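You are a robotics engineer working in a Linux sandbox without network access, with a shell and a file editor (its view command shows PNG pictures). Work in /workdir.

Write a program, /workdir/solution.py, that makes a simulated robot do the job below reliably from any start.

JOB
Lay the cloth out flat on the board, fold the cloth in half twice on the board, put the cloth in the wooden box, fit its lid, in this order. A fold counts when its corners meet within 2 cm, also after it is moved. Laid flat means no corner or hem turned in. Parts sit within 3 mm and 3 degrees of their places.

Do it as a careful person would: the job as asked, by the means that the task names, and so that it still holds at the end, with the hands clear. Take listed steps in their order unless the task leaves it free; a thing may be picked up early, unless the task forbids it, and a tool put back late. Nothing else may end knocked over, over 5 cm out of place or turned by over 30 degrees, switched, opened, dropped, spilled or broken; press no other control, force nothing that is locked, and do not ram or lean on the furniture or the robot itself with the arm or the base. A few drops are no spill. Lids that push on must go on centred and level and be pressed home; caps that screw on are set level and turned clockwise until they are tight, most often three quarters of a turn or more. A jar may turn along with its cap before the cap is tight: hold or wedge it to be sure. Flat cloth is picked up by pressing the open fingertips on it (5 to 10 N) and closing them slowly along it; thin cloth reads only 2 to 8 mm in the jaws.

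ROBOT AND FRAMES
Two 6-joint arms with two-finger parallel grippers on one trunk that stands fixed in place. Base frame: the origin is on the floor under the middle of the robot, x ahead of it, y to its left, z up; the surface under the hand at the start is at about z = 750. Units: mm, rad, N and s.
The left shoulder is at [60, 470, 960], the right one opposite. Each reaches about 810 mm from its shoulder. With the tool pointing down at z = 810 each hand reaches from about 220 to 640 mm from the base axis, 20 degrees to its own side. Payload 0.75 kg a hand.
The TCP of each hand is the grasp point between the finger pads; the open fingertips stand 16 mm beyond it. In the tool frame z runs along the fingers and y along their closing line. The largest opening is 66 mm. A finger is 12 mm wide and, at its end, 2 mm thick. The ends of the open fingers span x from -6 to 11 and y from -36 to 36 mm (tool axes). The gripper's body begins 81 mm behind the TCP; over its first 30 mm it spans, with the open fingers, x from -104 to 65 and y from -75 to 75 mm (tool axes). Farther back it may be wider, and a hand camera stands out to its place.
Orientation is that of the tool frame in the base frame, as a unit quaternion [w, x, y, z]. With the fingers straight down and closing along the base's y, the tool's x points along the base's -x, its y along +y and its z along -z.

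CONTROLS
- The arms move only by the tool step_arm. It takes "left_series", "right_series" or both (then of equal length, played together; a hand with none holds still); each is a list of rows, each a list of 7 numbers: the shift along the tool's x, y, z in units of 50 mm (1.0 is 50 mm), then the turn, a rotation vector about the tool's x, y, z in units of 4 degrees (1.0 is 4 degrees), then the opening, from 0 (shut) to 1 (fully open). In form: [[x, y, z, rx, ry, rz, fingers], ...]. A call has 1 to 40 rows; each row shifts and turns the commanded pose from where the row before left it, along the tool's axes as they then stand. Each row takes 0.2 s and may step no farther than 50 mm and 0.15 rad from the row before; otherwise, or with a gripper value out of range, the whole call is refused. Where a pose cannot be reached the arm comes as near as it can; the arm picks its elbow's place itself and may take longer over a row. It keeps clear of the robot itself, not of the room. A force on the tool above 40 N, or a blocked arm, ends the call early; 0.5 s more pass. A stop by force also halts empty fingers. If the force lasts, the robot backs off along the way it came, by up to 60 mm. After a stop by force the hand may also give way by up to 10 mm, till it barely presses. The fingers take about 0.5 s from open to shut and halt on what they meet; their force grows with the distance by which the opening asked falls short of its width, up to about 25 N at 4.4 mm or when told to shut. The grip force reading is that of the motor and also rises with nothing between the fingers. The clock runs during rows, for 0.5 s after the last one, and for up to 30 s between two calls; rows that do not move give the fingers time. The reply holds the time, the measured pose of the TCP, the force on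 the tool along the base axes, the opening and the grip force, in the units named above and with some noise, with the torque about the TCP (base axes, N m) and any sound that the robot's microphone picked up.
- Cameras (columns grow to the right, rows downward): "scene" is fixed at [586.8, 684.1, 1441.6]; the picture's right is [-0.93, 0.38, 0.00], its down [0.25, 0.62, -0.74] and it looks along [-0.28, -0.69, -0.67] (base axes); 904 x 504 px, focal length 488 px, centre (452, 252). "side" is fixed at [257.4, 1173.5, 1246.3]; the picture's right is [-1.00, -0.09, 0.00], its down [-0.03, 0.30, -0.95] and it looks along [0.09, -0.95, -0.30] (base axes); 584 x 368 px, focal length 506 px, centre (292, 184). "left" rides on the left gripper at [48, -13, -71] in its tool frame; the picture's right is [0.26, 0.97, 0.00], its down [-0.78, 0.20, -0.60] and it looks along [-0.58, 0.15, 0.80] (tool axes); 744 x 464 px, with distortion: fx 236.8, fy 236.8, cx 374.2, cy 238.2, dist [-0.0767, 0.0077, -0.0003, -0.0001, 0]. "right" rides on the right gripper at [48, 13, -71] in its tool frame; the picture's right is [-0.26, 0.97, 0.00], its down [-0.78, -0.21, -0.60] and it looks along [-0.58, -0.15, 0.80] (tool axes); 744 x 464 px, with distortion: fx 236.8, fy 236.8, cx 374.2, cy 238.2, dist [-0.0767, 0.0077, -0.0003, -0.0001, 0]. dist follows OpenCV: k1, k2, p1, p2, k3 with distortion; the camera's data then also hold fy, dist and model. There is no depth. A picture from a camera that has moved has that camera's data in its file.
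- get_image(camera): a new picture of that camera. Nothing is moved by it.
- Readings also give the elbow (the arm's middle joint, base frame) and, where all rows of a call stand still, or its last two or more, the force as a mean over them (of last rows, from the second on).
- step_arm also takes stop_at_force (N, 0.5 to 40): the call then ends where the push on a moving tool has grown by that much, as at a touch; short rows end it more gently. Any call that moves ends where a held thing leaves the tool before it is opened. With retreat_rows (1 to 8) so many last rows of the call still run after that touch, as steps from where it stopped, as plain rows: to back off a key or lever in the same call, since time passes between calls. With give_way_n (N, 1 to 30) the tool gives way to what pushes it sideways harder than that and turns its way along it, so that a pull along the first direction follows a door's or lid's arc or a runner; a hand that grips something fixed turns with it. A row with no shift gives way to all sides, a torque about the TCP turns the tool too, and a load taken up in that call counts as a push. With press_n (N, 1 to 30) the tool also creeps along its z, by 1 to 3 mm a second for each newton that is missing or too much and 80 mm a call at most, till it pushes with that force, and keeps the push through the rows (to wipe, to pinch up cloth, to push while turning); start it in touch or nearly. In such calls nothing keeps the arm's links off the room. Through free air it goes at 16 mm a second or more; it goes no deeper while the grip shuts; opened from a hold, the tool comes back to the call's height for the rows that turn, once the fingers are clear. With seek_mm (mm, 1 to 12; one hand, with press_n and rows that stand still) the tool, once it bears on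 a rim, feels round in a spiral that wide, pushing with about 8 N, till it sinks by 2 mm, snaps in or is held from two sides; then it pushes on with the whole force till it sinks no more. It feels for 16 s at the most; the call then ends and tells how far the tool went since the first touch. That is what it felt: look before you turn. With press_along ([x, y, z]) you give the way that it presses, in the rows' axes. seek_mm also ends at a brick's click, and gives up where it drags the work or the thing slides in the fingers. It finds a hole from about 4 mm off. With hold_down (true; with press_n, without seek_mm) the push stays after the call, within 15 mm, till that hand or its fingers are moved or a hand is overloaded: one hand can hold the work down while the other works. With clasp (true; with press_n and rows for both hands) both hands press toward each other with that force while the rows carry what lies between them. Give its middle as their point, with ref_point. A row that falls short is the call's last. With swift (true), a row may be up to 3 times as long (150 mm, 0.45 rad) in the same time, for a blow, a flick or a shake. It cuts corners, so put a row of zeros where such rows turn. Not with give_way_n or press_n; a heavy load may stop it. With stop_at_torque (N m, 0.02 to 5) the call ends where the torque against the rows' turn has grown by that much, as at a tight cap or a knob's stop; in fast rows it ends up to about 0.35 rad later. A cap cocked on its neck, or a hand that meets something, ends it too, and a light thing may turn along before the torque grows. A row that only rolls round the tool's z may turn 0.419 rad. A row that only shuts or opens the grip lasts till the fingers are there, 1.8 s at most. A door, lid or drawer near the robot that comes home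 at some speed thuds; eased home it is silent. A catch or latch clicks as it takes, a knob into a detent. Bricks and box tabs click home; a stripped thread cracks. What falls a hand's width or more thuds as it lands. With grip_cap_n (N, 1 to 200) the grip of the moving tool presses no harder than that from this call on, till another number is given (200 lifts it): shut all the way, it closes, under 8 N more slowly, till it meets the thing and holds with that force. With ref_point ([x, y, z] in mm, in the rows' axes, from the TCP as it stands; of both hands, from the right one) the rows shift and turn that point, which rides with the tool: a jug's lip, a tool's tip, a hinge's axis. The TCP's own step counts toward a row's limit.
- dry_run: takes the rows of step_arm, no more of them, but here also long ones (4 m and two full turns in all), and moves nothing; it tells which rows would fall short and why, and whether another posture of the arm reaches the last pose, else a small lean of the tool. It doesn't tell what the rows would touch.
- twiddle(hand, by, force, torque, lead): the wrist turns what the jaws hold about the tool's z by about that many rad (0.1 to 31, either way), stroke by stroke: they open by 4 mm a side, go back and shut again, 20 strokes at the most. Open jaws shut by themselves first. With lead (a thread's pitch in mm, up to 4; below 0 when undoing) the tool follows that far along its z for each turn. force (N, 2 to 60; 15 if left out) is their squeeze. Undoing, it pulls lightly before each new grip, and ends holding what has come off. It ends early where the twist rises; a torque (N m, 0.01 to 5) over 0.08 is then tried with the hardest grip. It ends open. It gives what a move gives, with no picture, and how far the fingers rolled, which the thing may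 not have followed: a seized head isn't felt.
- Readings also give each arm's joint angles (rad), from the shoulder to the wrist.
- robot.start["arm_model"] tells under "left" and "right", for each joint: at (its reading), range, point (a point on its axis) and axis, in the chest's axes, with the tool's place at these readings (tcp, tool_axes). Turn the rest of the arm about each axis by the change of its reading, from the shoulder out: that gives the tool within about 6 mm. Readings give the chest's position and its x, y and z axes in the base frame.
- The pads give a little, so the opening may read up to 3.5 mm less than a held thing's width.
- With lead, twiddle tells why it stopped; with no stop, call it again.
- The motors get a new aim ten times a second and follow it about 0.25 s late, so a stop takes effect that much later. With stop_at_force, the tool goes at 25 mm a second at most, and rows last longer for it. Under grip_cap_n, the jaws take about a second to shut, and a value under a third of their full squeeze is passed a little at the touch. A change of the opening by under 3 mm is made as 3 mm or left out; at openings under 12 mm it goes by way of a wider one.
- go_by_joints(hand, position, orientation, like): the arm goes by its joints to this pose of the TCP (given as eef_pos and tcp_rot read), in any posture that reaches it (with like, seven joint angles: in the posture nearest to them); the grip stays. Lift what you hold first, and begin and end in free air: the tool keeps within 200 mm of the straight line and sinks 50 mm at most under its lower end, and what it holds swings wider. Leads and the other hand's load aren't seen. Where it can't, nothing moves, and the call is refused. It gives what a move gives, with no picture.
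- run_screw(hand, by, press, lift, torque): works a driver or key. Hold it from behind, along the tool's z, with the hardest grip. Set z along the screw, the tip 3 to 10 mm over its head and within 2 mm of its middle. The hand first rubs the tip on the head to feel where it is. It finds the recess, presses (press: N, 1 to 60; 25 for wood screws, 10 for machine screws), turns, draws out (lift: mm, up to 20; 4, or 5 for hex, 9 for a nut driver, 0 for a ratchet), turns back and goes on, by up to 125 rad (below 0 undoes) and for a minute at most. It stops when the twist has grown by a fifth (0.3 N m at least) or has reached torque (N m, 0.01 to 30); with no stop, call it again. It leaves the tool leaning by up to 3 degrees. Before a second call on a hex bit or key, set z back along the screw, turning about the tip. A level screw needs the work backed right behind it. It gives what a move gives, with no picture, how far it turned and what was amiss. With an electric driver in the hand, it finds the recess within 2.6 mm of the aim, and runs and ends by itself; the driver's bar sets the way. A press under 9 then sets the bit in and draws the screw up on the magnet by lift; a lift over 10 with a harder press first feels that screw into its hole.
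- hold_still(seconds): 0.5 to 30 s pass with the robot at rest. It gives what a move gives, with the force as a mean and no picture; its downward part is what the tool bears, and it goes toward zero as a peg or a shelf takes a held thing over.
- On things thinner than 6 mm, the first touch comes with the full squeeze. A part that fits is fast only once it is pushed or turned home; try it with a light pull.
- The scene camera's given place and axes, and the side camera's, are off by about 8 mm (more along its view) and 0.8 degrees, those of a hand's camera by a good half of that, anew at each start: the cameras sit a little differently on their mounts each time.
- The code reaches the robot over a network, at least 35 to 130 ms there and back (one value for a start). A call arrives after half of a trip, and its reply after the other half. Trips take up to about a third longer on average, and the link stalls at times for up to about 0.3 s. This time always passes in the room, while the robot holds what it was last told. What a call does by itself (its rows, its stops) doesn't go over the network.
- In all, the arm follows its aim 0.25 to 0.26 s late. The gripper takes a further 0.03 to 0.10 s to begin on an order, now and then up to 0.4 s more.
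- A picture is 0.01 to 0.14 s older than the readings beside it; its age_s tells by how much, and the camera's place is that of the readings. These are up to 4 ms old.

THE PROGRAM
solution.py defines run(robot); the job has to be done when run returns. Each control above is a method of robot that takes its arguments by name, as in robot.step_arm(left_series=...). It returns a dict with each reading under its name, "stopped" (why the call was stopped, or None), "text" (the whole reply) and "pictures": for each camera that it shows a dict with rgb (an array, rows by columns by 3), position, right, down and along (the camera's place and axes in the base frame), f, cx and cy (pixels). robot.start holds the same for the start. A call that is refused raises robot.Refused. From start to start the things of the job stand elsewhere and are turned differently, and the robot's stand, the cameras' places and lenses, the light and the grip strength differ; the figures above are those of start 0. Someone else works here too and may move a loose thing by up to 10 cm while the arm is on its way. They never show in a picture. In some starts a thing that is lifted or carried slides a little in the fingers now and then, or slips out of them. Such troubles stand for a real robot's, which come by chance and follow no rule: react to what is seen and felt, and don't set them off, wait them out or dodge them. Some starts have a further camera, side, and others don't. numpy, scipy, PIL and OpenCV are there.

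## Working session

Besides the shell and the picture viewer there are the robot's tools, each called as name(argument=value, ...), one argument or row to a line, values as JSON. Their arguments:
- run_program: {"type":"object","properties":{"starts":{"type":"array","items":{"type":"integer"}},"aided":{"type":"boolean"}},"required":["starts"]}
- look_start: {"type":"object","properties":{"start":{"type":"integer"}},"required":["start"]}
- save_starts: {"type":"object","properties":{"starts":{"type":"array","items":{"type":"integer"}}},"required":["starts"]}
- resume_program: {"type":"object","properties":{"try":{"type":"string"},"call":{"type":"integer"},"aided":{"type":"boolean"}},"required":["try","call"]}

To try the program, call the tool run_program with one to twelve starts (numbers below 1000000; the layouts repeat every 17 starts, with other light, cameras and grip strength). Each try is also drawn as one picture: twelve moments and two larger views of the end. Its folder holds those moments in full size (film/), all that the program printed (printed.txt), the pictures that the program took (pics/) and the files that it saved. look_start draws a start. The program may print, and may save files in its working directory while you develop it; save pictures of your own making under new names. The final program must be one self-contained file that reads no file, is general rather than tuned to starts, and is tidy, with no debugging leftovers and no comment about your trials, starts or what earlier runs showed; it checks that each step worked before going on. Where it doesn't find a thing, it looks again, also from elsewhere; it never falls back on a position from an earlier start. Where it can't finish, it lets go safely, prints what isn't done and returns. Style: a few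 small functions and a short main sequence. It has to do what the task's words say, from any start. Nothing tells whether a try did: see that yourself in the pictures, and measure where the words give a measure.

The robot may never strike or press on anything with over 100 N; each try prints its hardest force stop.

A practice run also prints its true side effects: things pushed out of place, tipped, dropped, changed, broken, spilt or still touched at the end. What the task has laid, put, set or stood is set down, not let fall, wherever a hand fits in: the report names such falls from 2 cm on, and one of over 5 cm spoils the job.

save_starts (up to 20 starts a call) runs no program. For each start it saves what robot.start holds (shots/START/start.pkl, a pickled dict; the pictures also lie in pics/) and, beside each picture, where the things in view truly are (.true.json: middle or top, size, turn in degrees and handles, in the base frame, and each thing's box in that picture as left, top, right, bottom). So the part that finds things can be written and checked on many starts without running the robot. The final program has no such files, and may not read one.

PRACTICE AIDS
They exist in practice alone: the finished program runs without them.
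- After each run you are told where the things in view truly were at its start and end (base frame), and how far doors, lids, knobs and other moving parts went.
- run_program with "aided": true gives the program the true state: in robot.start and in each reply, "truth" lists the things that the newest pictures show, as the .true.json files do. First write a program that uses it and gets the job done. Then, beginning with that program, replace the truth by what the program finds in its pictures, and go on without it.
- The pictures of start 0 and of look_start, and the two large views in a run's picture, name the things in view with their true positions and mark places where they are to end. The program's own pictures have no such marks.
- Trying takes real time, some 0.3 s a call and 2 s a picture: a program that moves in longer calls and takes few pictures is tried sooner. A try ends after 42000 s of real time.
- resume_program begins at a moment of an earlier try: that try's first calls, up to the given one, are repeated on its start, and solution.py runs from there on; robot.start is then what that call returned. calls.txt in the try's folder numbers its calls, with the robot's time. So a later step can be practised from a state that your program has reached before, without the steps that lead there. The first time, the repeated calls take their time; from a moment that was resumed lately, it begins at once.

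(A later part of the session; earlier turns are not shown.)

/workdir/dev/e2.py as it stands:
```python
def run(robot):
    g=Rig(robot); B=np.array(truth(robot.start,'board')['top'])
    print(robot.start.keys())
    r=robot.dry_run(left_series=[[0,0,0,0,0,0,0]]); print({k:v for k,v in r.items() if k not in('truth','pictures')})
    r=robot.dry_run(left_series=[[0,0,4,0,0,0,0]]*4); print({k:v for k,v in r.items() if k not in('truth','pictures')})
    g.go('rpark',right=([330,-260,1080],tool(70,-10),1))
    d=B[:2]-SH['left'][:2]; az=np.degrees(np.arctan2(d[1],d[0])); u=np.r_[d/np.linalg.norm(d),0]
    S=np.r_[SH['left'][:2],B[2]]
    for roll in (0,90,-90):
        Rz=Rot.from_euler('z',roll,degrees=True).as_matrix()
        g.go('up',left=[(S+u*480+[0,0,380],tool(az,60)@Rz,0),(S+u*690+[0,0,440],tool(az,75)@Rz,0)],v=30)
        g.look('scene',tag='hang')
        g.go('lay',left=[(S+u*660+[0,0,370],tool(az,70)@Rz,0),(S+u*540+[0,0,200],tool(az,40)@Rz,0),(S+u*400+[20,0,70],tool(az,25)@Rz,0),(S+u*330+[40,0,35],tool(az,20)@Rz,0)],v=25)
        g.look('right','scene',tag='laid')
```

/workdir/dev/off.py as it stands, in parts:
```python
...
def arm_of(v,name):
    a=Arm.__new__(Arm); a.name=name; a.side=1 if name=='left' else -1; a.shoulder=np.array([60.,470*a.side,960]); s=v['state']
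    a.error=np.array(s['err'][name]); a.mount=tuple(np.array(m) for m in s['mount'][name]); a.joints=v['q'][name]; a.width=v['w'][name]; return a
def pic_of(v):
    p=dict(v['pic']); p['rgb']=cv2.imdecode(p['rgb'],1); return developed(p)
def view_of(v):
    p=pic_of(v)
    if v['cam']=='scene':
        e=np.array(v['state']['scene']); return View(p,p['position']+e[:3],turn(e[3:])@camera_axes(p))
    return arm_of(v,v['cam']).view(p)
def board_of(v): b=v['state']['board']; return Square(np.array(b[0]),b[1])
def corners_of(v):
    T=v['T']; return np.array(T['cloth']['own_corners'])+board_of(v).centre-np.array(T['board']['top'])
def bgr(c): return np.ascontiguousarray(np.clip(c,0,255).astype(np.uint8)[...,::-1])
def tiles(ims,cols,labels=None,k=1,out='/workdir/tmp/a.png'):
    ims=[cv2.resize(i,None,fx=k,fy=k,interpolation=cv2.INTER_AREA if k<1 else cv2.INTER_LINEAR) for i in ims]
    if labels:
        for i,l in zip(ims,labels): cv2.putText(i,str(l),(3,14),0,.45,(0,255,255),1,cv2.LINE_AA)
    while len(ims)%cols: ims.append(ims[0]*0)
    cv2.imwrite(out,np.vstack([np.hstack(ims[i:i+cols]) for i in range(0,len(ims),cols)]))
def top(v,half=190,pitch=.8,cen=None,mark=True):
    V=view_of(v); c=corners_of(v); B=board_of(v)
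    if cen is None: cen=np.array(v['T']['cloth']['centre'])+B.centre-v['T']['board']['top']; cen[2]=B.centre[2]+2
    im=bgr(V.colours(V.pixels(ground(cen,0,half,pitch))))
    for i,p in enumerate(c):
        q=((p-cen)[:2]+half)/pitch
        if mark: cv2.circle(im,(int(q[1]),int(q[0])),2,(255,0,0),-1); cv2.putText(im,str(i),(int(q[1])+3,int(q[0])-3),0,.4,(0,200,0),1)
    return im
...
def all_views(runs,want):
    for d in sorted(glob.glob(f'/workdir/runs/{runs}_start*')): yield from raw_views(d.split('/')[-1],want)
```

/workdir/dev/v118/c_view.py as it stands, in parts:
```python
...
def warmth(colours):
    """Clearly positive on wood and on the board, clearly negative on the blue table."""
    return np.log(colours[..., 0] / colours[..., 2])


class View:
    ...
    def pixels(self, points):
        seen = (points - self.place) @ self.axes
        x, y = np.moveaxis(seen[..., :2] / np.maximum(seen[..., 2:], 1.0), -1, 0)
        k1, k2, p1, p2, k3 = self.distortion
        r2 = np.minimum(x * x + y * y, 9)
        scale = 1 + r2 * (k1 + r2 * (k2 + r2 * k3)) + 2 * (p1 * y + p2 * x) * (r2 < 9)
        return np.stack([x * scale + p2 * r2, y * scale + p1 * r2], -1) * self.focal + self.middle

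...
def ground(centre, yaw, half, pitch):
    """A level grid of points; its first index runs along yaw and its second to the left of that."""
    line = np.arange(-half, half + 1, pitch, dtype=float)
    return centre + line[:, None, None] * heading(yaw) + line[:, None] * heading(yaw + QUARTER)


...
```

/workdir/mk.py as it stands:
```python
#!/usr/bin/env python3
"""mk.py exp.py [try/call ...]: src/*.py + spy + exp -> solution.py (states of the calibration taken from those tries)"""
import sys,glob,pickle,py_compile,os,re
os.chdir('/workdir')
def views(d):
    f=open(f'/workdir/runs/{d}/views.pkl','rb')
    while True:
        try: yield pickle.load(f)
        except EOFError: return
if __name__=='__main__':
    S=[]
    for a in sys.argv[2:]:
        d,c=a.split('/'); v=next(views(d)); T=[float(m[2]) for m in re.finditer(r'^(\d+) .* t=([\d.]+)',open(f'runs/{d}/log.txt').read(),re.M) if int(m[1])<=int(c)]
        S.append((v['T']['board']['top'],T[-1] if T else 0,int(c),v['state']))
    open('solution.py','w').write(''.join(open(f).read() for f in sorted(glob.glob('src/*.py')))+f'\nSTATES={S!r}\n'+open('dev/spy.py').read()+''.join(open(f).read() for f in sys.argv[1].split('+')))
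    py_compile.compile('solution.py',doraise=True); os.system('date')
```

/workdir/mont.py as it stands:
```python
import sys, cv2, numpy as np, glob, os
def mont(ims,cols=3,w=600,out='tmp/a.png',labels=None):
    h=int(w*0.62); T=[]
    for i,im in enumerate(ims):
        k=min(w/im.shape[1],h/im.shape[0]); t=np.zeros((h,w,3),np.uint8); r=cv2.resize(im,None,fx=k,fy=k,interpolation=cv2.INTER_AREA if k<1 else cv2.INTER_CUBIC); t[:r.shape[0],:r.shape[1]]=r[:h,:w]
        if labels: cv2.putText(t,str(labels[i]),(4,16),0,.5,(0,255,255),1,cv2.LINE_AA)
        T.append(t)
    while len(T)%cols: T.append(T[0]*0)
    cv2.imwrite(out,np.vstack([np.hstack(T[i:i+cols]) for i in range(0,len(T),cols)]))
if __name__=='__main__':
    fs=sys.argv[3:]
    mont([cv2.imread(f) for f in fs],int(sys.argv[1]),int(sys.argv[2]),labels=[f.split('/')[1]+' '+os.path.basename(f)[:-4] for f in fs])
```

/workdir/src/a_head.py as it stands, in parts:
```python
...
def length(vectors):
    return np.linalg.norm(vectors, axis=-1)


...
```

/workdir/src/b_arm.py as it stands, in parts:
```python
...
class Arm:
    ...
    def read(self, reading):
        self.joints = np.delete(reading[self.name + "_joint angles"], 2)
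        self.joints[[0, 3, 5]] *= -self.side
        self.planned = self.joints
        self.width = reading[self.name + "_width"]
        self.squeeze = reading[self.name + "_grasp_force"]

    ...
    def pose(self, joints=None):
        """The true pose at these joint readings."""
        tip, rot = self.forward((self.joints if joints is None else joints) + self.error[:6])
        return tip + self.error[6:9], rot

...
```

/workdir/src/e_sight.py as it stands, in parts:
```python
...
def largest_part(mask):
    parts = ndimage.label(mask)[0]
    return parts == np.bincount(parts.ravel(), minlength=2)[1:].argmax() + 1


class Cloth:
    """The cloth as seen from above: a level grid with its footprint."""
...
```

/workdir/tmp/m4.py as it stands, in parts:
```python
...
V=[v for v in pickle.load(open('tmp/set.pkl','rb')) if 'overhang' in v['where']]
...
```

View /workdir/tmp/b.png

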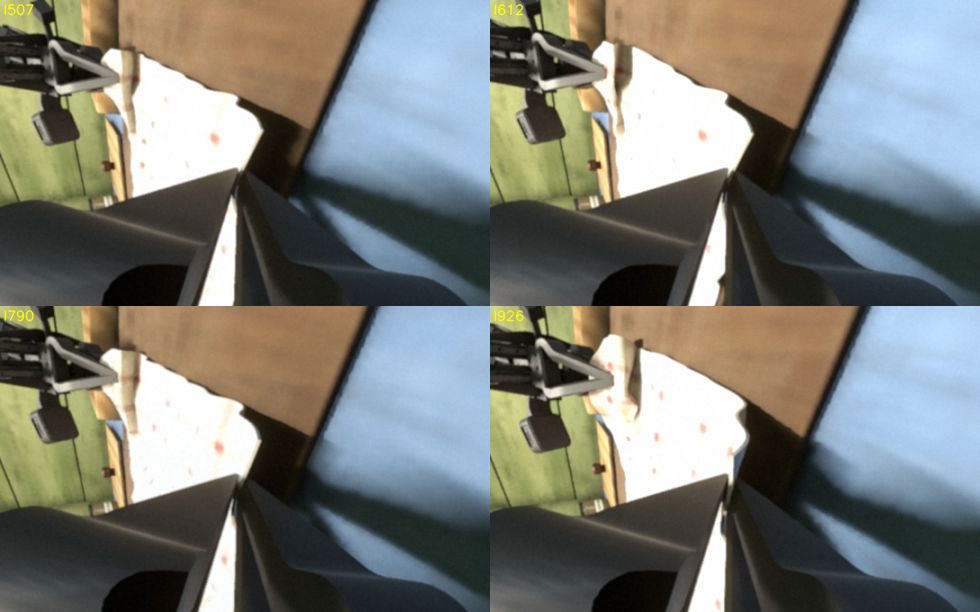

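```bash
cd /workdir && cat src/e_sight.py | head -75
```

```text
# ---------------------------------------------------------------- seeing the cloth

def largest_part(mask):
    parts = ndimage.label(mask)[0]
    return parts == np.bincount(parts.ravel(), minlength=2)[1:].argmax() + 1


class Cloth:
    """The cloth as seen from above: a level grid with its footprint."""

    PITCH = 2.0

    def __init__(self, views, around, board, half=300):
        self.points = ground(np.r_[around[:2], board.centre[2] + 2], 0, half, self.PITCH)
        shown = np.array([view.shows(self.points) for view in views])
        colours = np.array([view.colours(view.pixels(self.points)) for view in views])
        pale = np.array([self.pale(view, seen, board) for view, seen in zip(views, colours)])
        allowed = (self.points[..., 0] > PLATE_FRONT - 8) | (abs(self.points[..., 1]) > 680)
        allowed &= (abs((self.points - board.centre) @ turn(UP * board.yaw)) < (280, 590, 9)).all(-1)
        largest = largest_part(ndimage.binary_opening((pale | ~shown).all(0) & pale.any(0) & allowed, np.ones((3, 3))))
        self.mask = ndimage.binary_fill_holes(ndimage.binary_closing(largest, np.ones((3, 3))))
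        self.whole = ndimage.binary_erosion(shown.any(0), iterations=3)[self.mask].all()
        self.cells = self.points[self.mask]
        self.share = len(self.cells) * (self.PITCH / CLOTH) ** 2
        self.roomy = (self.points - board.centre) @ heading(board.yaw + QUARTER) > 10 - BOARD / 2
        self.raised = pale.any(0) & ~pale.all(0) & shown.all(0)

    @staticmethod
    def pale(view, colours, board):
        """Which colours are neither blue like the table nor as dark or as yellow as the board."""
        brown = view.colours(view.pixels(ground(*board, BOARD / 2 - 6, 6)))
        brown = brown[(warmth(brown) > .33) & (brown[..., 0] > np.maximum(1.17 * brown[..., 1], 70))]
        brown = np.median(brown, 0) if len(brown) > 200 else (130, 100, 75)
        red, green, blue = np.moveaxis(colours / brown, -1, 0)
        warm = warmth(colours) > -.12
        lit = (blue > 1.25) & (green < .96 * blue)
        shaded = (blue > .8) & (green < 1.02 * blue) & (red < .9 * green) & (red > .63 * blue)
        return ndimage.binary_closing(warm & (lit | shaded) & (blue > .58 * ndimage.maximum_filter(blue * warm, 7)))

    def at(self, layer, points):
        cells = (np.asarray(points) - self.points[0, 0])[..., :2] / self.PITCH
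        return ndimage.map_coordinates(layer.astype(float), np.moveaxis(cells, -1, 0), order=1)

    def corner(self, first, second):
        """Where the edges meet that face these two ways."""
        if self.share < .01:
            raise Trouble("the cloth is not where it was")
        inner = self.cells[(self.cells @ (first + second)).argmax()] - 32 * (first + second)
        steps, band = np.arange(.5, 60)[:, None, None], np.arange(-20, 21, 4)[:, None]
        return inner + sum(way * np.median(self.at(self.mask, inner + steps * way + band * other).sum(0))
                           for way, other in permutations((first, second)))

    def frame(self):
        """The rectangle around the cloth: its middle, its yaw, and its depth and width."""
        middle, sizes, angle = cv2.minAreaRect(self.cells[:, :2].astype(np.float32))
        quarters = -round(angle / 90)
        return np.r_[middle, self.cells[0, 2]], angle * DEG + quarters * QUARTER, np.roll(sizes, quarters)

    def axes(self):
        """The ways ahead and to the left along the sides of the cloth."""
        return turn(UP * self.frame()[1]).T[:2]

    def outer_corners(self):
        """The corners of the cloth as a rectangle: far left, near left, near right and far right."""
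        way, across = self.axes()
        return np.array([self.corner(way * out, across * side) for out, side in ((1, 1), (-1, 1), (-1, -1), (1, -1))])

    def sides(self):
        """The lengths of its far, left, near and right sides."""
        corners = self.outer_corners()
        return length(corners - np.roll(corners, 1, 0))

    def bluntness(self):
        """How far the cloth stays back from each of its outer corners."""
        return length(self.cells - self.outer_corners()[:, None]).min(1)
```

```bash
cd /workdir && cat > tmp/h1.py <<'E'
exec(open('/workdir/dev/off.py').read())
O=[]
for r in sys.argv[1].split(','):
    O+=list(all_views(r,lambda v:v['where'].endswith('first_fold/look') and v['cam']=='left'))
print(len(O)); pickle.dump(O,open('tmp/heldR.pkl','wb'))
E
ls -d runs/1[01][0-9]_* runs/12* | sed 's/runs.//; s/_.*//' | uniq -c | tr '\n' ' '; time python tmp/h1.py 110,111,112,113,114,115,116,117,118,120,122
```

```text
      1 100       1 101       1 102       1 103       1 104       1 105       1 106      12 107       1 108       1 109      12 110       1 111       1 112      12 113       1 114       1 115      12 116       1 117      12 118      12 119       2 120      12 121      12 122 73
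real	0m4.430s
user	0m3.420s
sys	0m0.707s
```

```bash
cd /workdir && cat > tmp/h3.py <<'E'
exec(open('/workdir/dev/off.py').read())
O=pickle.load(open('tmp/heldR.pkl','rb'))
ims=[];L=[]
def est(v,mode):
    view=view_of(v); arm=arm_of(v,'right'); board=board_of(v)
    tip, rot = arm.pose()
    plane = ground(np.zeros(3), 0, 70, 1)[..., (1, 2, 0)]
    colours = view.colours(view.pixels(tip + plane @ rot.T))
    red = colours[..., 0]
    pale = Cloth.pale(view, colours, board) & (red > .63 * np.median(red[80:110, 50:90]))
    if mode: pale&=warmth(colours)<mode
    pale = largest_part(ndimage.binary_fill_holes(ndimage.binary_opening(pale, np.ones((3, 3)))))
    cells, hidden = plane[pale], ndimage.binary_closing(pale, np.ones((1, 31))) & ~pale
    if (length(cells) < 25).sum() < 100: return (np.nan,np.nan),colours,pale
    hem, finger = cells[cells[:, 0] > -24, 2].min(), plane[hidden & (length(plane - 4 * X) < 16), 2]
    bite = max(np.clip(finger.max() - 2, -6, 6) - hem, 4) if len(finger) > 15 else max(-hem, 4)
    aside = cells[cells[:, 2] < max(hem + 8, 0), 0].max() + bite / 5 - 6
    return (round(aside),round(bite)),colours,pale
for v in O:
    if v['d']<'116': continue
    arm=arm_of(v,'right'); t,R=arm.pose(); c=corners_of(v); c=(c[length(c-t).argmin()]-t)@R
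    e,col,p=est(v,0); e2=est(v,.45)[0]; e3=est(v,.35)[0]
    print(v['d'],v['n'],c.round(),e,e2,e3)
    if e[1]>50 or abs(e[0]-c[0]-7)>12 or abs(e[1]+c[2])>17:
        im=bgr(col); im[p&~ndimage.binary_erosion(p)]=(0,255,0); ims.append(im); L.append(f"{v['d'][9:]} {v['n']}")
tiles(ims,7,L,1.25)
E
python tmp/h3.py
```

```text
116_start34 307 [ 24.   4. -32.] (32, 29) (32, 29) (32, 29)
116_start36 365 [ 24.  -1. -38.] (37, 43) (37, 43) (nan, nan)
116_start39 230 [ 29. -10. -36.] (30, 30) (30, 30) (30, 30)
116_start40 261 [14.  9. 25.] (0, 14) (0, 14) (0, 14)
116_start42 307 [ 32.  -9. -23.] (40, 24) (40, 24) (40, 24)
116_start45 342 [ 28.   5. -25.] (34, 31) (-4, 31) (-5, 26)
116_start46 389 [ 12.   4. -40.] (19, 45) (19, 45) (19, 45)
116_start47 254 [ 28.   9. -28.] (30, 35) (30, 35) (30, 35)
118_start48 127 [ 25.   6. -30.] (27, 33) (27, 33) (27, 33)
118_start48 376 [25.  8. -9.] (23, 33) (23, 33) (23, 33)
118_start48 981 [ 35.   8. -28.] (33, 35) (33, 35) (33, 35)
118_start49 544 [ 18.  -5. -42.] (25, 35) (25, 35) (25, 35)
118_start50 285 [ 24.  15. -26.] (38, 30) (38, 30) (38, 30)
118_start50 891 [ 24.  -5. -34.] (36, 33) (36, 33) (36, 33)
118_start51 316 [ -2.   7. -56.] (25, 39) (25, 39) (25, 39)
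118_start52 505 [ 28.  -6. -30.] (31, 23) (31, 23) (30, 22)
118_start52 747 [ 19.  -3. -37.] (26, 29) (26, 29) (26, 29)
118_start53 303 [ 30. -10. -31.] (35, 27) (35, 27) (35, 27)
118_start53 643 [ 21.  10. -36.] (35, 40) (35, 40) (36, 47)
118_start54 281 [  7.   2. -42.] (20, 32) (20, 32) (20, 32)
118_start54 733 [ 27. -12. -21.] (34, 19) (34, 19) (34, 19)
118_start56 239 [ 14.  -3. -52.] (-7, 37) (-7, 37) (-7, 37)
118_start56 323 [ 23.   4. -27.] (28, 34) (28, 34) (-8, 27)
118_start57 237 [ 20.   6. -28.] (22, 37) (22, 37) (22, 37)
118_start57 803 [ 21.  -3. -22.] (24, 33) (24, 33) (24, 33)
118_start58 473 [ 23.   0. -45.] (38, 36) (38, 36) (39, 42)
118_start58 678 [ 19. -14. -29.] (24, 27) (24, 27) (24, 27)
118_start59 200 [42. -3.  9.] (15, 4) (15, 4) (17, 14)
118_start59 583 [ 22.  -3. -44.] (36, 49) (36, 49) (12, 41)
118_start60 200 [ 27.  -2. -21.] (26, 15) (26, 15) (26, 15)
118_start60 465 [ 27.  -6. -27.] (29, 19) (29, 19) (29, 19)
118_start60 736 [ 26.   3. -32.] (33, 33) (33, 33) (34, 38)
122_start61 507 [ 23.  -3. -27.] (39, 69) (39, 69) (40, 73)
122_start61 612 [ 25.  -3. -15.] (43, 75) (43, 75) (43, 75)
122_start61 790 [ 21.  -1. -25.] (39, 75) (39, 75) (39, 73)
122_start61 926 [ 36. -10. -32.] (52, 69) (52, 69) (52, 69)
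122_start61 1030 [ 33. -10. -32.] (50, 69) (50, 69) (49, 67)
122_start62 348 [ 24.  -9. -21.] (30, 15) (30, 15) (30, 15)
122_start63 237 [ 22.  -3. -48.] (32, 29) (32, 29) (32, 29)
122_start63 681 [ 21.  -0. -45.] (27, 26) (27, 26) (27, 26)
122_start63 1209 [20. -2.  2.] (8, 4) (8, 4) (8, 4)
122_start64 563 [ 21. -23.  -2.] (23, 4) (23, 4) (23, 4)
122_start64 1102 [ 17.   4. -31.] (-3, 28) (-3, 28) (nan, nan)
122_start65 252 [ 35.  -2. -41.] (57, 75) (57, 75) (57, 75)
122_start65 353 [ 30.  -5. -37.] (41, 29) (41, 29) (41, 29)
122_start67 857 [ 22. -25. -31.] (27, 23) (27, 23) (27, 23)
122_start67 1149 [ 33.   3. -51.] (45, 46) (45, 46) (45, 45)
122_start68 248 [ 22.  -3. -28.] (25, 26) (25, 26) (27, 37)
122_start68 965 [ 18.   1. -43.] (31, 40) (31, 40) (30, 37)
122_start69 134 [ 29.  -2. -22.] (32, 20) (32, 20) (32, 20)
122_start70 270 [ 23.  -9. -27.] (24, 24) (24, 24) (24, 24)
122_start71 303 [ 27.  -6. -37.] (32, 48) (32, 48) (32, 48)
122_start73 223 [ 32.   2. -22.] (34, 23) (34, 23) (34, 23)
122_start74 258 [ 51. -10. -20.] (50, 19) (50, 21) (50, 22)
122_start74 991 [ 23.  15. -22.] (42, 64) (42, 64) (42, 64)
122_start74 1207 [ 22.  14. -14.] (34, 69) (34, 69) (34, 69)
```

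View /workdir/tmp/a.png

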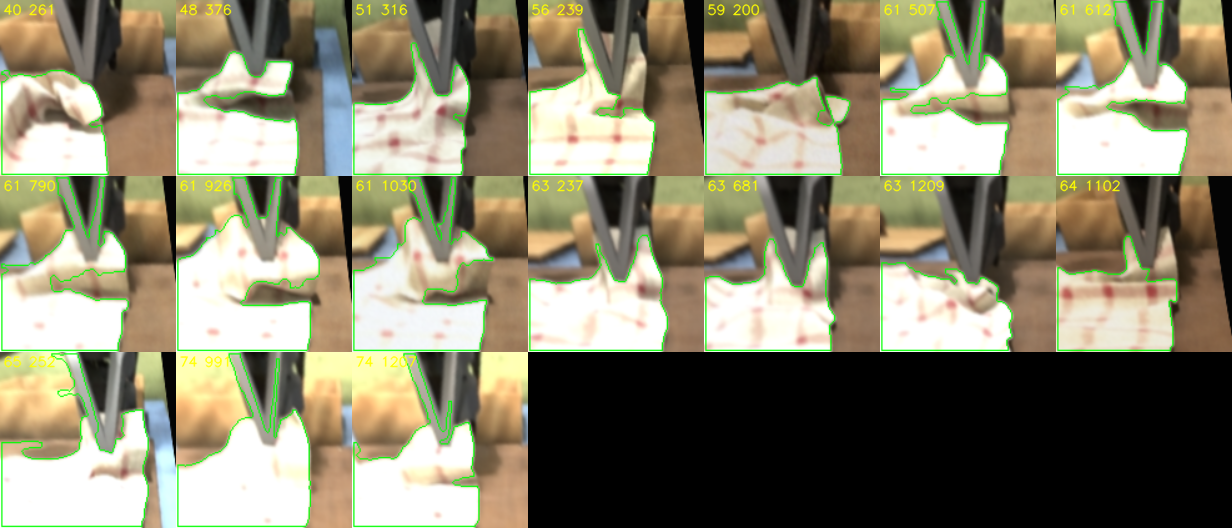

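```bash
cd /workdir && grep ' pic ' runs/122_start64/log.txt | awk '$1>=355&&$1<=450{printf "%s%s ",substr($3,1,1),$1}'; echo; grep ' pic ' runs/122_start74/log.txt | awk '$1>=1085&&$1<=1185{printf "%s%s ",substr($3,1,1),$1}'; echo; grep -E "bit" runs/122_start64/printed.txt runs/122_start74/printed.txt | cut -c1-120; cat tmp/e2.py
```

```text
l357 r358 r370 r373 r380 r383 r390 r393 l397 r398 l400 r401 l410 r411 l419 r420 l430 r431 r443 r446 
l1086 r1087 l1089 r1090 r1102 r1105 r1112 r1115 r1122 r1125 l1129 r1130 l1132 r1133 l1141 r1142 l1150 r1151 l1160 r1161 l1163 r1164 r1176 r1179 
runs/122_start64/printed.txt:#313 t=707.7 real=2225 bit 2.4 0.4 [[72, -21, -30]] [[235, 118, 743], [301, -179, 756], [51
runs/122_start64/printed.txt:#370 t=828.8 real=2495 bit 2.8 0.1 [[27, -37, -15]] [[256, 104, 746], [310, -194, 741], [53
runs/122_start64/printed.txt:#380 t=842.9 real=2540 bit 3.6 0.1 [[24, -38, -16]] [[256, 104, 746], [313, -194, 741], [52
runs/122_start64/printed.txt:#390 t=856.9 real=2585 bit 3.2 0.0 [[14, -38, -14]] [[256, 105, 746], [322, -190, 741], [52
runs/122_start64/printed.txt:#443 t=947.9 real=2747 bit 3.2 2.4 [[30, -28, -3]] [[251, 106, 746], [316, -173, 741], [538
runs/122_start64/printed.txt:#453 t=961.9 real=2786 bit 4.8 7.9 [[30, -32, -11]] [[252, 104, 746], [317, -182, 741], [53
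runs/122_start64/printed.txt:#463 t=975.7 real=2819 bit 3.2 2.8 [[27, -35, -12]] [[251, 104, 746], [321, -184, 741], [53
runs/122_start64/printed.txt:#525 t=1084.7 real=3015 bit 3.2 1.4 [[25, -23, -10]] [[252, 105, 746], [313, -182, 749], [5
runs/122_start64/printed.txt:#535 t=1098.4 real=3048 bit 3.2 0.0 [[26, -31, -8]] [[252, 105, 746], [314, -185, 741], [53
runs/122_start64/printed.txt:#612 t=1234.5 real=3315 bit 4.0 0.6 [[28, -16, -28]] [[237, 124, 744], [309, -151, 763], [4
runs/122_start64/printed.txt:#684 t=1373.4 real=3620 bit 3.2 0.1 [[-75, -27, -23]] [[282, -186, 748], [498, -174, 745], 
runs/122_start64/printed.txt:#713 t=1436.0 real=3762 bit 3.2 0.2 [[49, 26, 2]] [[229, -156, 748], [536, -156, 756], [504
runs/122_start64/printed.txt:#795 t=1589.5 real=4044 bit 2.8 0.1 [[58, -25, -9]] [[499, -191, 748], [544, 115, 755], [23
runs/122_start64/printed.txt:#852 t=1696.9 real=4238 bit 3.2 0.1 [[-8, -35, -6]] [[540, -210, 748], [554, 99, 756], [247
runs/122_start64/printed.txt:#862 t=1712.0 real=4285 bit 2.4 0.2 [[-4, -30, 0]] [[536, -212, 748], [554, 97, 756], [247,
runs/122_start64/printed.txt:#872 t=1726.1 real=4326 bit 2.4 0.1 [[1, -26, 3]] [[536, -212, 748], [554, 97, 756], [247, 
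runs/122_start64/printed.txt:#923 t=1815.8 real=4473 bit 2.4 0.8 [[-86, -28, -40]] [[524, -177, 753], [534, 126, 756], [
runs/122_start64/printed.txt:#931 t=1831.2 real=4513 bit 3.2 0.0 [[39, -41, -24]] [[493, -184, 750], [534, 119, 755], [2
runs/122_start64/printed.txt:#1000 t=1977.4 real=4762 bit 3.2 0.0 [[-62, -26, -11]] [[554, 124, 748], [245, 123, 752], [
runs/122_start64/printed.txt:#1048 t=2070.6 real=4923 bit 3.2 0.0 [[38, -20, -29]] [[562, 113, 749], [254, 100, 753], [2
runs/122_start74/printed.txt:#131 t=251.8 real=792 bit 3.2 0.1 [[-38, -24, -4]] [[287, -182, 751], [227, 128, 743], [543
runs/122_start74/printed.txt:#139 t=266.1 real=847 bit 2.8 0.1 [[83, -31, -41]] [[291, -180, 760], [227, 128, 743], [543
runs/122_start74/printed.txt:#221 t=409.5 real=1139 bit 2.3 0.6 [[40, -28, -19]] [[555, -206, 749], [317, -196, 754], [2
runs/122_start74/printed.txt:#307 t=550.0 real=1474 bit 8.5 14.0 [[-65, 32, -28]] [[571, -137, 749], [259, -160, 753], [
runs/122_start74/printed.txt:#309 t=551.8 real=1482 bit 7.4 15.0 [[-64, 33, -28]] [[571, -137, 749], [259, -160, 753], [
runs/122_start74/printed.txt:#311 t=553.5 real=1489 bit 8.5 15.0 [[-65, 33, -28]] [[571, -137, 749], [259, -160, 753], [
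runs/122_start74/printed.txt:#394 t=693.6 real=1755 bit 3.0 0.1 [[40, -13, -24]] [[562, -205, 752], [318, -188, 769], [2
runs/122_start74/printed.txt:#641 t=1149.4 real=2756 bit 2.3 0.0 [[-78, 38, -41]] [[488, 178, 755], [576, -123, 749], [2
runs/122_start74/printed.txt:#649 t=1164.4 real=2796 bit 3.5 2.5 [[46, 39, -23]] [[460, 179, 743], [576, -110, 749], [27
runs/122_start74/printed.txt:#728 t=1302.4 real=3018 bit 2.3 0.9 [[20, 0, -32]] [[563, 137, 749], [577, -175, 749], [330
runs/122_start74/printed.txt:#856 t=1530.6 real=3476 bit 2.5 0.4 [[-55, 30, -57]] [[472, 177, 772], [566, -117, 749], [2
runs/122_start74/printed.txt:#864 t=1545.1 real=3517 bit 2.5 1.4 [[50, 40, -27]] [[452, 183, 742], [566, -109, 749], [25
runs/122_start74/printed.txt:#972 t=1738.4 real=3907 bit 2.3 0.2 [[37, -5, -21]] [[247, 104, 750], [561, 121, 749], [570
runs/122_start74/printed.txt:#1020 t=1814.1 real=4054 bit 2.5 0.1 [[75, -22, -18]] [[229, 132, 743], [545, 143, 745], [5
runs/122_start74/printed.txt:#1102 t=1954.0 real=4286 bit 3.2 0.0 [[20, -34, -26]] [[247, 101, 750], [562, 125, 749], [5
runs/122_start74/printed.txt:#1112 t=1967.6 real=4315 bit 2.5 0.1 [[15, -35, -25]] [[247, 97, 750], [562, 124, 749], [56
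runs/122_start74/printed.txt:#1122 t=1981.5 real=4346 bit 2.8 0.0 [[13, -34, -24]] [[247, 97, 750], [562, 124, 749], [56
runs/122_start74/printed.txt:#1176 t=2069.0 real=4486 bit 4.6 5.8 [[23, -18, -9]] [[245, 104, 749], [561, 124, 749], [56
runs/122_start74/printed.txt:#1186 t=2083.3 real=4520 bit 1.8 25.7 [[37, -4, -13]] [[245, 102, 749], [561, 119, 749], [5
runs/122_start74/printed.txt:#1188 t=2085.2 real=4525 bit 3.5 0.5 [[36, -1, -11]] [[245, 102, 749], [561, 119, 749], [55
"""e2.py RUN starts : tent + gripped pictures of the right corner"""
exec(open('/workdir/dev/off.py').read())
ims=[];L=[]
for s in sys.argv[2].split(','):
    V=[v for v in mk.views(f'{sys.argv[1]}_start{s}') if 'take_from_hem' in v['where']]
    for v in V[:int(sys.argv[3])]:
        ims.append(np.ascontiguousarray(np.rot90(bgr(pic_of(v)['rgb'][20:400,150:590]),int(sys.argv[4]) if len(sys.argv)>4 else 1))); L.append(f"{s} #{v['n']} {v['w']['right']}")
        B=board_of(v); c=corners_of(v); l=arm_of(v,'left').pose()[0]; r,R=arm_of(v,'right').pose(); k=length(c-r).argmin()
        print(s,v['n'],v['w'],'corner-holder',(within(B,c[k])-within(B,l)*(X+Y)).round(),'holder z',(l-B.centre)[2].round(),'right',(within(B,r)-within(B,l)*(X+Y)).round())
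tiles(ims,6,L,.66)
```

```bash
cd /workdir && cat > tmp/e2b.py <<'E'
exec(open('/workdir/dev/off.py').read())
ims=[];L=[]
for a in sys.argv[1:]:
    d,ns=a.split(':'); V=mk.views(d)
    for n in map(int,ns.split(',')):
        i=[v['n'] for v in V].index(n); v=V[i]
        if 'survey' in v['where']:
            im=cv2.resize(np.ascontiguousarray(top(v,200,1.2)[::-1,::-1]),(380,440))
        else: im=np.ascontiguousarray(np.rot90(bgr(pic_of(v)['rgb'][20:400,150:590]),1))
        ims.append(im); L.append(f"{d[9:]} #{n} {v['w']['right']}")
tiles(ims,6,L,.62)
E
python tmp/e2b.py 122_start64:358,370,373,431,443,446 122_start74:1090,1102,1105,1164,1176,1179 122_start70:$(grep -E "bit|gripped" runs/122_start70/printed.txt | grep -B1 -m1 gripped | sed 's/#//; s/ .*//' | tr '\n' ',' | sed 's/,$//'); cat src/d_rig.py | sed -n 1,105p
```

```text
# ---------------------------------------------------------------- moving

class Rig:
    """The robot: moves both arms together and takes pictures."""

    def __init__(self, robot):
        self.robot = robot
        self.arms = self.left, self.right = [Arm(name, robot.start) for name in ("left", "right")]
        self.scene_error, self.board = np.zeros(6), Square(np.array([400.0, 0.0, 750.0]), 0.0)

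    def picture(self, camera):
        return developed(self.robot.get_image(camera=camera)["pictures"][camera])

    def scene(self, picture=None):
        picture = picture or self.picture("scene")
        return View(picture, picture["position"] + self.scene_error[:3],
                    turn(self.scene_error[3:]) @ camera_axes(picture))

    def look(self, arm):
        return arm.view(self.picture(arm.name))

    def read(self, reading):
        for arm in (self.left, self.right):
            arm.read(reading)
        return reading["stopped"] or ("a hand fell short" if "out of reach" in reading["text"] else None)

    def anchor(self, arm):
        """Rows count from the commanded pose: make that the pose at which the hand stands."""
        arm.aim = arm.joints + arm.lag(arm.joints, 0)
        tip, rot = arm.forward(arm.aim)
        like = np.insert(arm.aim * np.where([1, 0, 0, 1, 0, 1], -arm.side, 1), 2, 0)
        try:
            self.read(self.robot.go_by_joints(
                hand=arm.name, position=(tip - rot[:, 2] * FINGER).tolist(), like=like.tolist(),
                orientation=np.roll(Rotation.from_matrix(rot).as_quat(), 1).tolist()))
        except self.robot.Refused as refusal:
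            print("going on from the pose as read:", refusal)

    def move(self, paths, speed=220.0, tries=3, **options):
        """Take each hand along its steps, all in time with each other."""
        loaded = [arm for arm in paths if arm.holding and all(not step.opening for step in paths[arm])]
        for arm, steps in paths.items():
            if any(step.tip is not None and np.isnan(arm.solve(*step[:2])).any() for step in steps):
                raise Trouble(f"the way is out of the {arm.name} hand's reach")
            if arm.aim is None:
                self.anchor(arm)
        rows = {arm: [] for arm in paths}
        for steps in zip_longest(*paths.values(), fillvalue=Step()):
            count = max(arm.rows_needed(step, speed) for arm, step in zip(paths, steps))
            for arm, step in zip(paths, steps):
                rows[arm] += arm.rows_to(step, count)
        for first in range(0, len(rows[arm]), 40):
            series = {arm.name + "_series": rows[arm][first:first + 40] for arm in paths}
            stopped = self.read(self.robot.step_arm(**series, **options))
            if stopped:
                break
        if stopped or "press_n" in options:
            for arm in paths:
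                arm.aim, arm.goal = None, Step(*arm.pose())
        if not all(arm.holding for arm in loaded):
            raise Trouble("a hand lost its hold")
        if stopped:
            # The stop for a lost load also comes when only a loose layer of cloth leaves the fingers.
            if tries == 1 or not ("left the tool" in stopped or "fell short" in stopped):
                raise Trouble(stopped)
            passed = np.argmin([length(step.tip - arm.goal.tip) for step in paths[arm] if step.tip is not None] or 0)
            self.move({arm: steps[passed:] for arm, steps in paths.items()}, speed, tries - 1)

    def carry(self, *targets, speed=200.0, opening=None, **options):
        """Take the hands through these targets as if a bar joined them."""
        arms = list(targets[0])
        paths = {arm: [] for arm in arms}
        for start, end in zip([{arm: arm.goal for arm in arms}, *targets], targets):
            tips = np.array([[target[arm].tip for arm in arms] for target in (start, end)])
            middles = tips.mean(1)
            spokes = tips - middles[:, None]
            swing = wrap(bearing(spokes[1, 0]) - bearing(spokes[0, 0]))
            turns = {arm: turn_between(start[arm].rot, end[arm].rot) for arm in arms}
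            count = max(*length(tips[1] - tips[0]) / 60, *length(list(turns.values())) / .35)
            for share in np.linspace(0, 1, int(count) + 2)[1:]:
                for arm, first, last in zip(arms, *spokes):
                    spoke = turn(UP * swing * share) @ mix(first, turn(-UP * swing) @ last, share)
                    rot = start[arm].rot @ turn(turns[arm] * share)
                    paths[arm].append(arm.step_to(mix(*middles, share) + spoke, rot, opening))
        self.move(paths, speed, **options)

    def press(self, holds, force, openings, slides=None, **options):
        """Press down while the fingers go through these openings. Till they are shut, each row slides the hand."""
        series = {arm.name + "_series": [
            [*(slides[arm] @ hold.rot / 50 if slides and opening else (0, 0, 0)), 0, 0, 0,
             min(opening, hold.opening or 1)] for opening in openings] for arm, hold in holds.items()}
        along = -np.mean([arm.pose()[1][2] for arm in holds], 0)
        stopped = self.read(self.robot.step_arm(**series, press_n=force, press_along=along.tolist(), **options))
        for arm, rows in zip(holds, series.values()):
            arm.aim, arm.goal, arm.opening = None, Step(*arm.pose()), rows[-1][6]
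        return stopped

    def rise(self, arm):
        """A step straight up, clear of what stands on the table."""
        return arm.step_to(arm.goal.tip + UP * max(self.board.centre[2] + 120 - arm.goal.tip[2], 0), arm.goal.rot)

    def park(self, arms):
        """Take these hands out of the way, each to its own side."""
        if arms:
            self.move({arm: [self.rise(arm), arm.step_to(arm.shoulder + [300, 60 * arm.side, 70], pointing(0))]Traceback (most recent call last):
  File "/workdir/tmp/e2b.py", line 6, in <module>
    i=[v['n'] for v in V].index(n); v=V[i]
                                      ~^^^
TypeError: 'generator' object is not subscriptable
```

View /workdir/tmp/a.png

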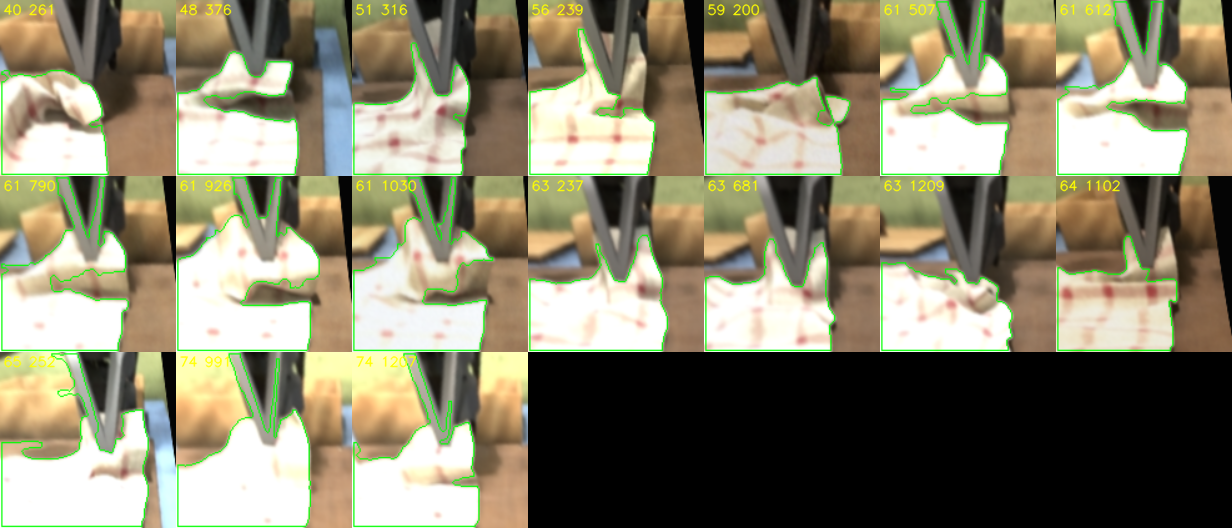

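```bash
cd /workdir && sed -i 's/V=mk.views(d)/V=list(mk.views(d))/' tmp/e2b.py && python tmp/e2b.py 122_start64:358,370,373,431,443,446 122_start74:1090,1102,1105,1164,1176,1179; cat > tmp/e8.py <<'E'
import glob,re
for f in sorted(glob.glob('/workdir/runs/11[368]_*/printed.txt')+glob.glob('/workdir/runs/12[2-9]_*/printed.txt')):
    L=open(f).read().split('\n'); o=[]
    for i,l in enumerate(L):
        if ' tent ' in l:
            g=[]
            for m in L[i+1:i+12]:
                if ' lack ' in m or ' tent ' in m or 'TROUBLE' in m: break
                if 'gripped' in m: g.append(re.search(r'gripped (\S+) \S+ (\[.*?\])',m).expand(r'\1\2').replace(' ',''))
            o.append(re.search(r'tent (\d*)',l)[1]+':'+'>'.join(g))
    if o: print(f.split('/')[-2],' | '.join(o))
E
python tmp/e8.py
```

```text
113_start18 40:1.8[[32,-10,-28]
113_start19 0:1.7[[30,2,-44]
113_start23 40:1.9[[10,0,-60]
113_start25 0:2.0[[22,5,-45]
113_start27 0:2.1[[14,1,-42]
113_start29 20:2.1[[15,-3,-31]
113_start31 20:1.9[[27,-12,-30]
113_start32 40:11.6[[35,-30,-21]>1.7[[17,0,-33]
116_start34 0:1.9[[29,0,-30]
116_start35 50:2.0[[19,1,-18]
116_start36 0:2.0[[27,0,-39]
116_start39 40:1.9[[32,-9,-37]
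116_start40 40:0.0[[2,-29,-1]>1.8[[22,5,18]
116_start42 0:2.0[[31,-17,-22]
116_start45 0:1.7[[28,2,-25]
116_start46 20:1.7[[18,6,-38]
116_start47 20:1.8[[32,0,-27]
118_start48 30:1.7[[27,0,-30] | 10:2.0[[26,2,-10] | 20:1.7[[36,7,-30]
118_start49 50:1.8[[18,-7,-44]
118_start50 0:1.8[[28,11,-26] | 0:1.8[[30,-2,-35]
118_start51 0:2.0[[-2,6,-55]
118_start52 0:2.0[[32,1,-33] | 0:2.0[[19,-2,-38]
118_start53 0:1.9[[32,-14,-30] | 0:1.9[[25,9,-34]
118_start54 40:2.0[[9,0,-43] | 40:0.0[[5,-37,-30]>2.5[[26,-17,-15]>2.5[[27,-15,-18] | 40:2.2[[29,-14,-19]
118_start56 40:1.8[[16,-3,-53] | 30:1.8[[26,-3,-26]
118_start57 40:1.9[[20,0,-29] | 40:1.9[[22,-4,-22]
118_start58 0:1.9[[27,-5,-45] | 0:1.9[[18,-15,-29]
118_start59 0:2.0[[41,-4,14] | 0:1.8[[23,-4,-44]
118_start60 0:2.0[[28,0,-19] | 0:1.7[[28,-2,-24] | 0:2.0[[29,-6,-29]
122_start61 0:2.0[[21,-9,-23] | 0:2.0[[24,-7,-16] | 0:1.7[[21,-5,-23] | 0:1.7[[29,-15,-35] | 0:2.0[[32,-17,-29]
122_start62 10:2.0[[24,-9,-20]
122_start63 20:1.8[[16,-2,-49] | 10:1.8[[21,1,-46] | 20:0.0[[-3,-17,-21]>1.8[[20,2,0]
122_start64 40:0.0[[18,-39,-17]>0.0[[19,-37,-17]>0.0[[24,-36,-16] | 30:2.8[[25,-28,0]>2.8[[27,-36,-10]>2.8[[29,-35,-9] | 40:2.8[[26,-22,-11]>2.0[[15,-26,-1] | 30:0.0[[-28,-36,-10]>0.0[[-18,-32,-5]>0.0[[-9,-31,-6] | 40:1.6[[24,7,-29]
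122_start65 20:1.7[[40,0,-39] | 20:1.7[[33,1,-36]
122_start67 0:1.8[[24,12,-47] | 0:1.9[[36,-21,-29] | 0:1.9[[36,-2,-49]
122_start68 10:0.0[[4,-45,-26]>2.0[[23,-3,-29] | 10:1.7[[17,0,-45]
122_start69 0:2.0[[29,1,-21]
122_start70 0:1.8[[29,-6,-29]
122_start71 30:1.9[[28,-5,-36]
122_start73 30:2.0[[33,-1,-21]
122_start74 40:2.1[[50,-14,-22] | 40:2.1[[21,6,-32] | 50:1.8[[21,1,-30] | 40:2.1[[25,13,-21] | 40:0.0[[-1,-34,-24]>0.0[[3,-33,-25]>0.0[[10,-30,-22] | 40:2.8[[28,-13,-8]>1.8[[20,14,-12]
```

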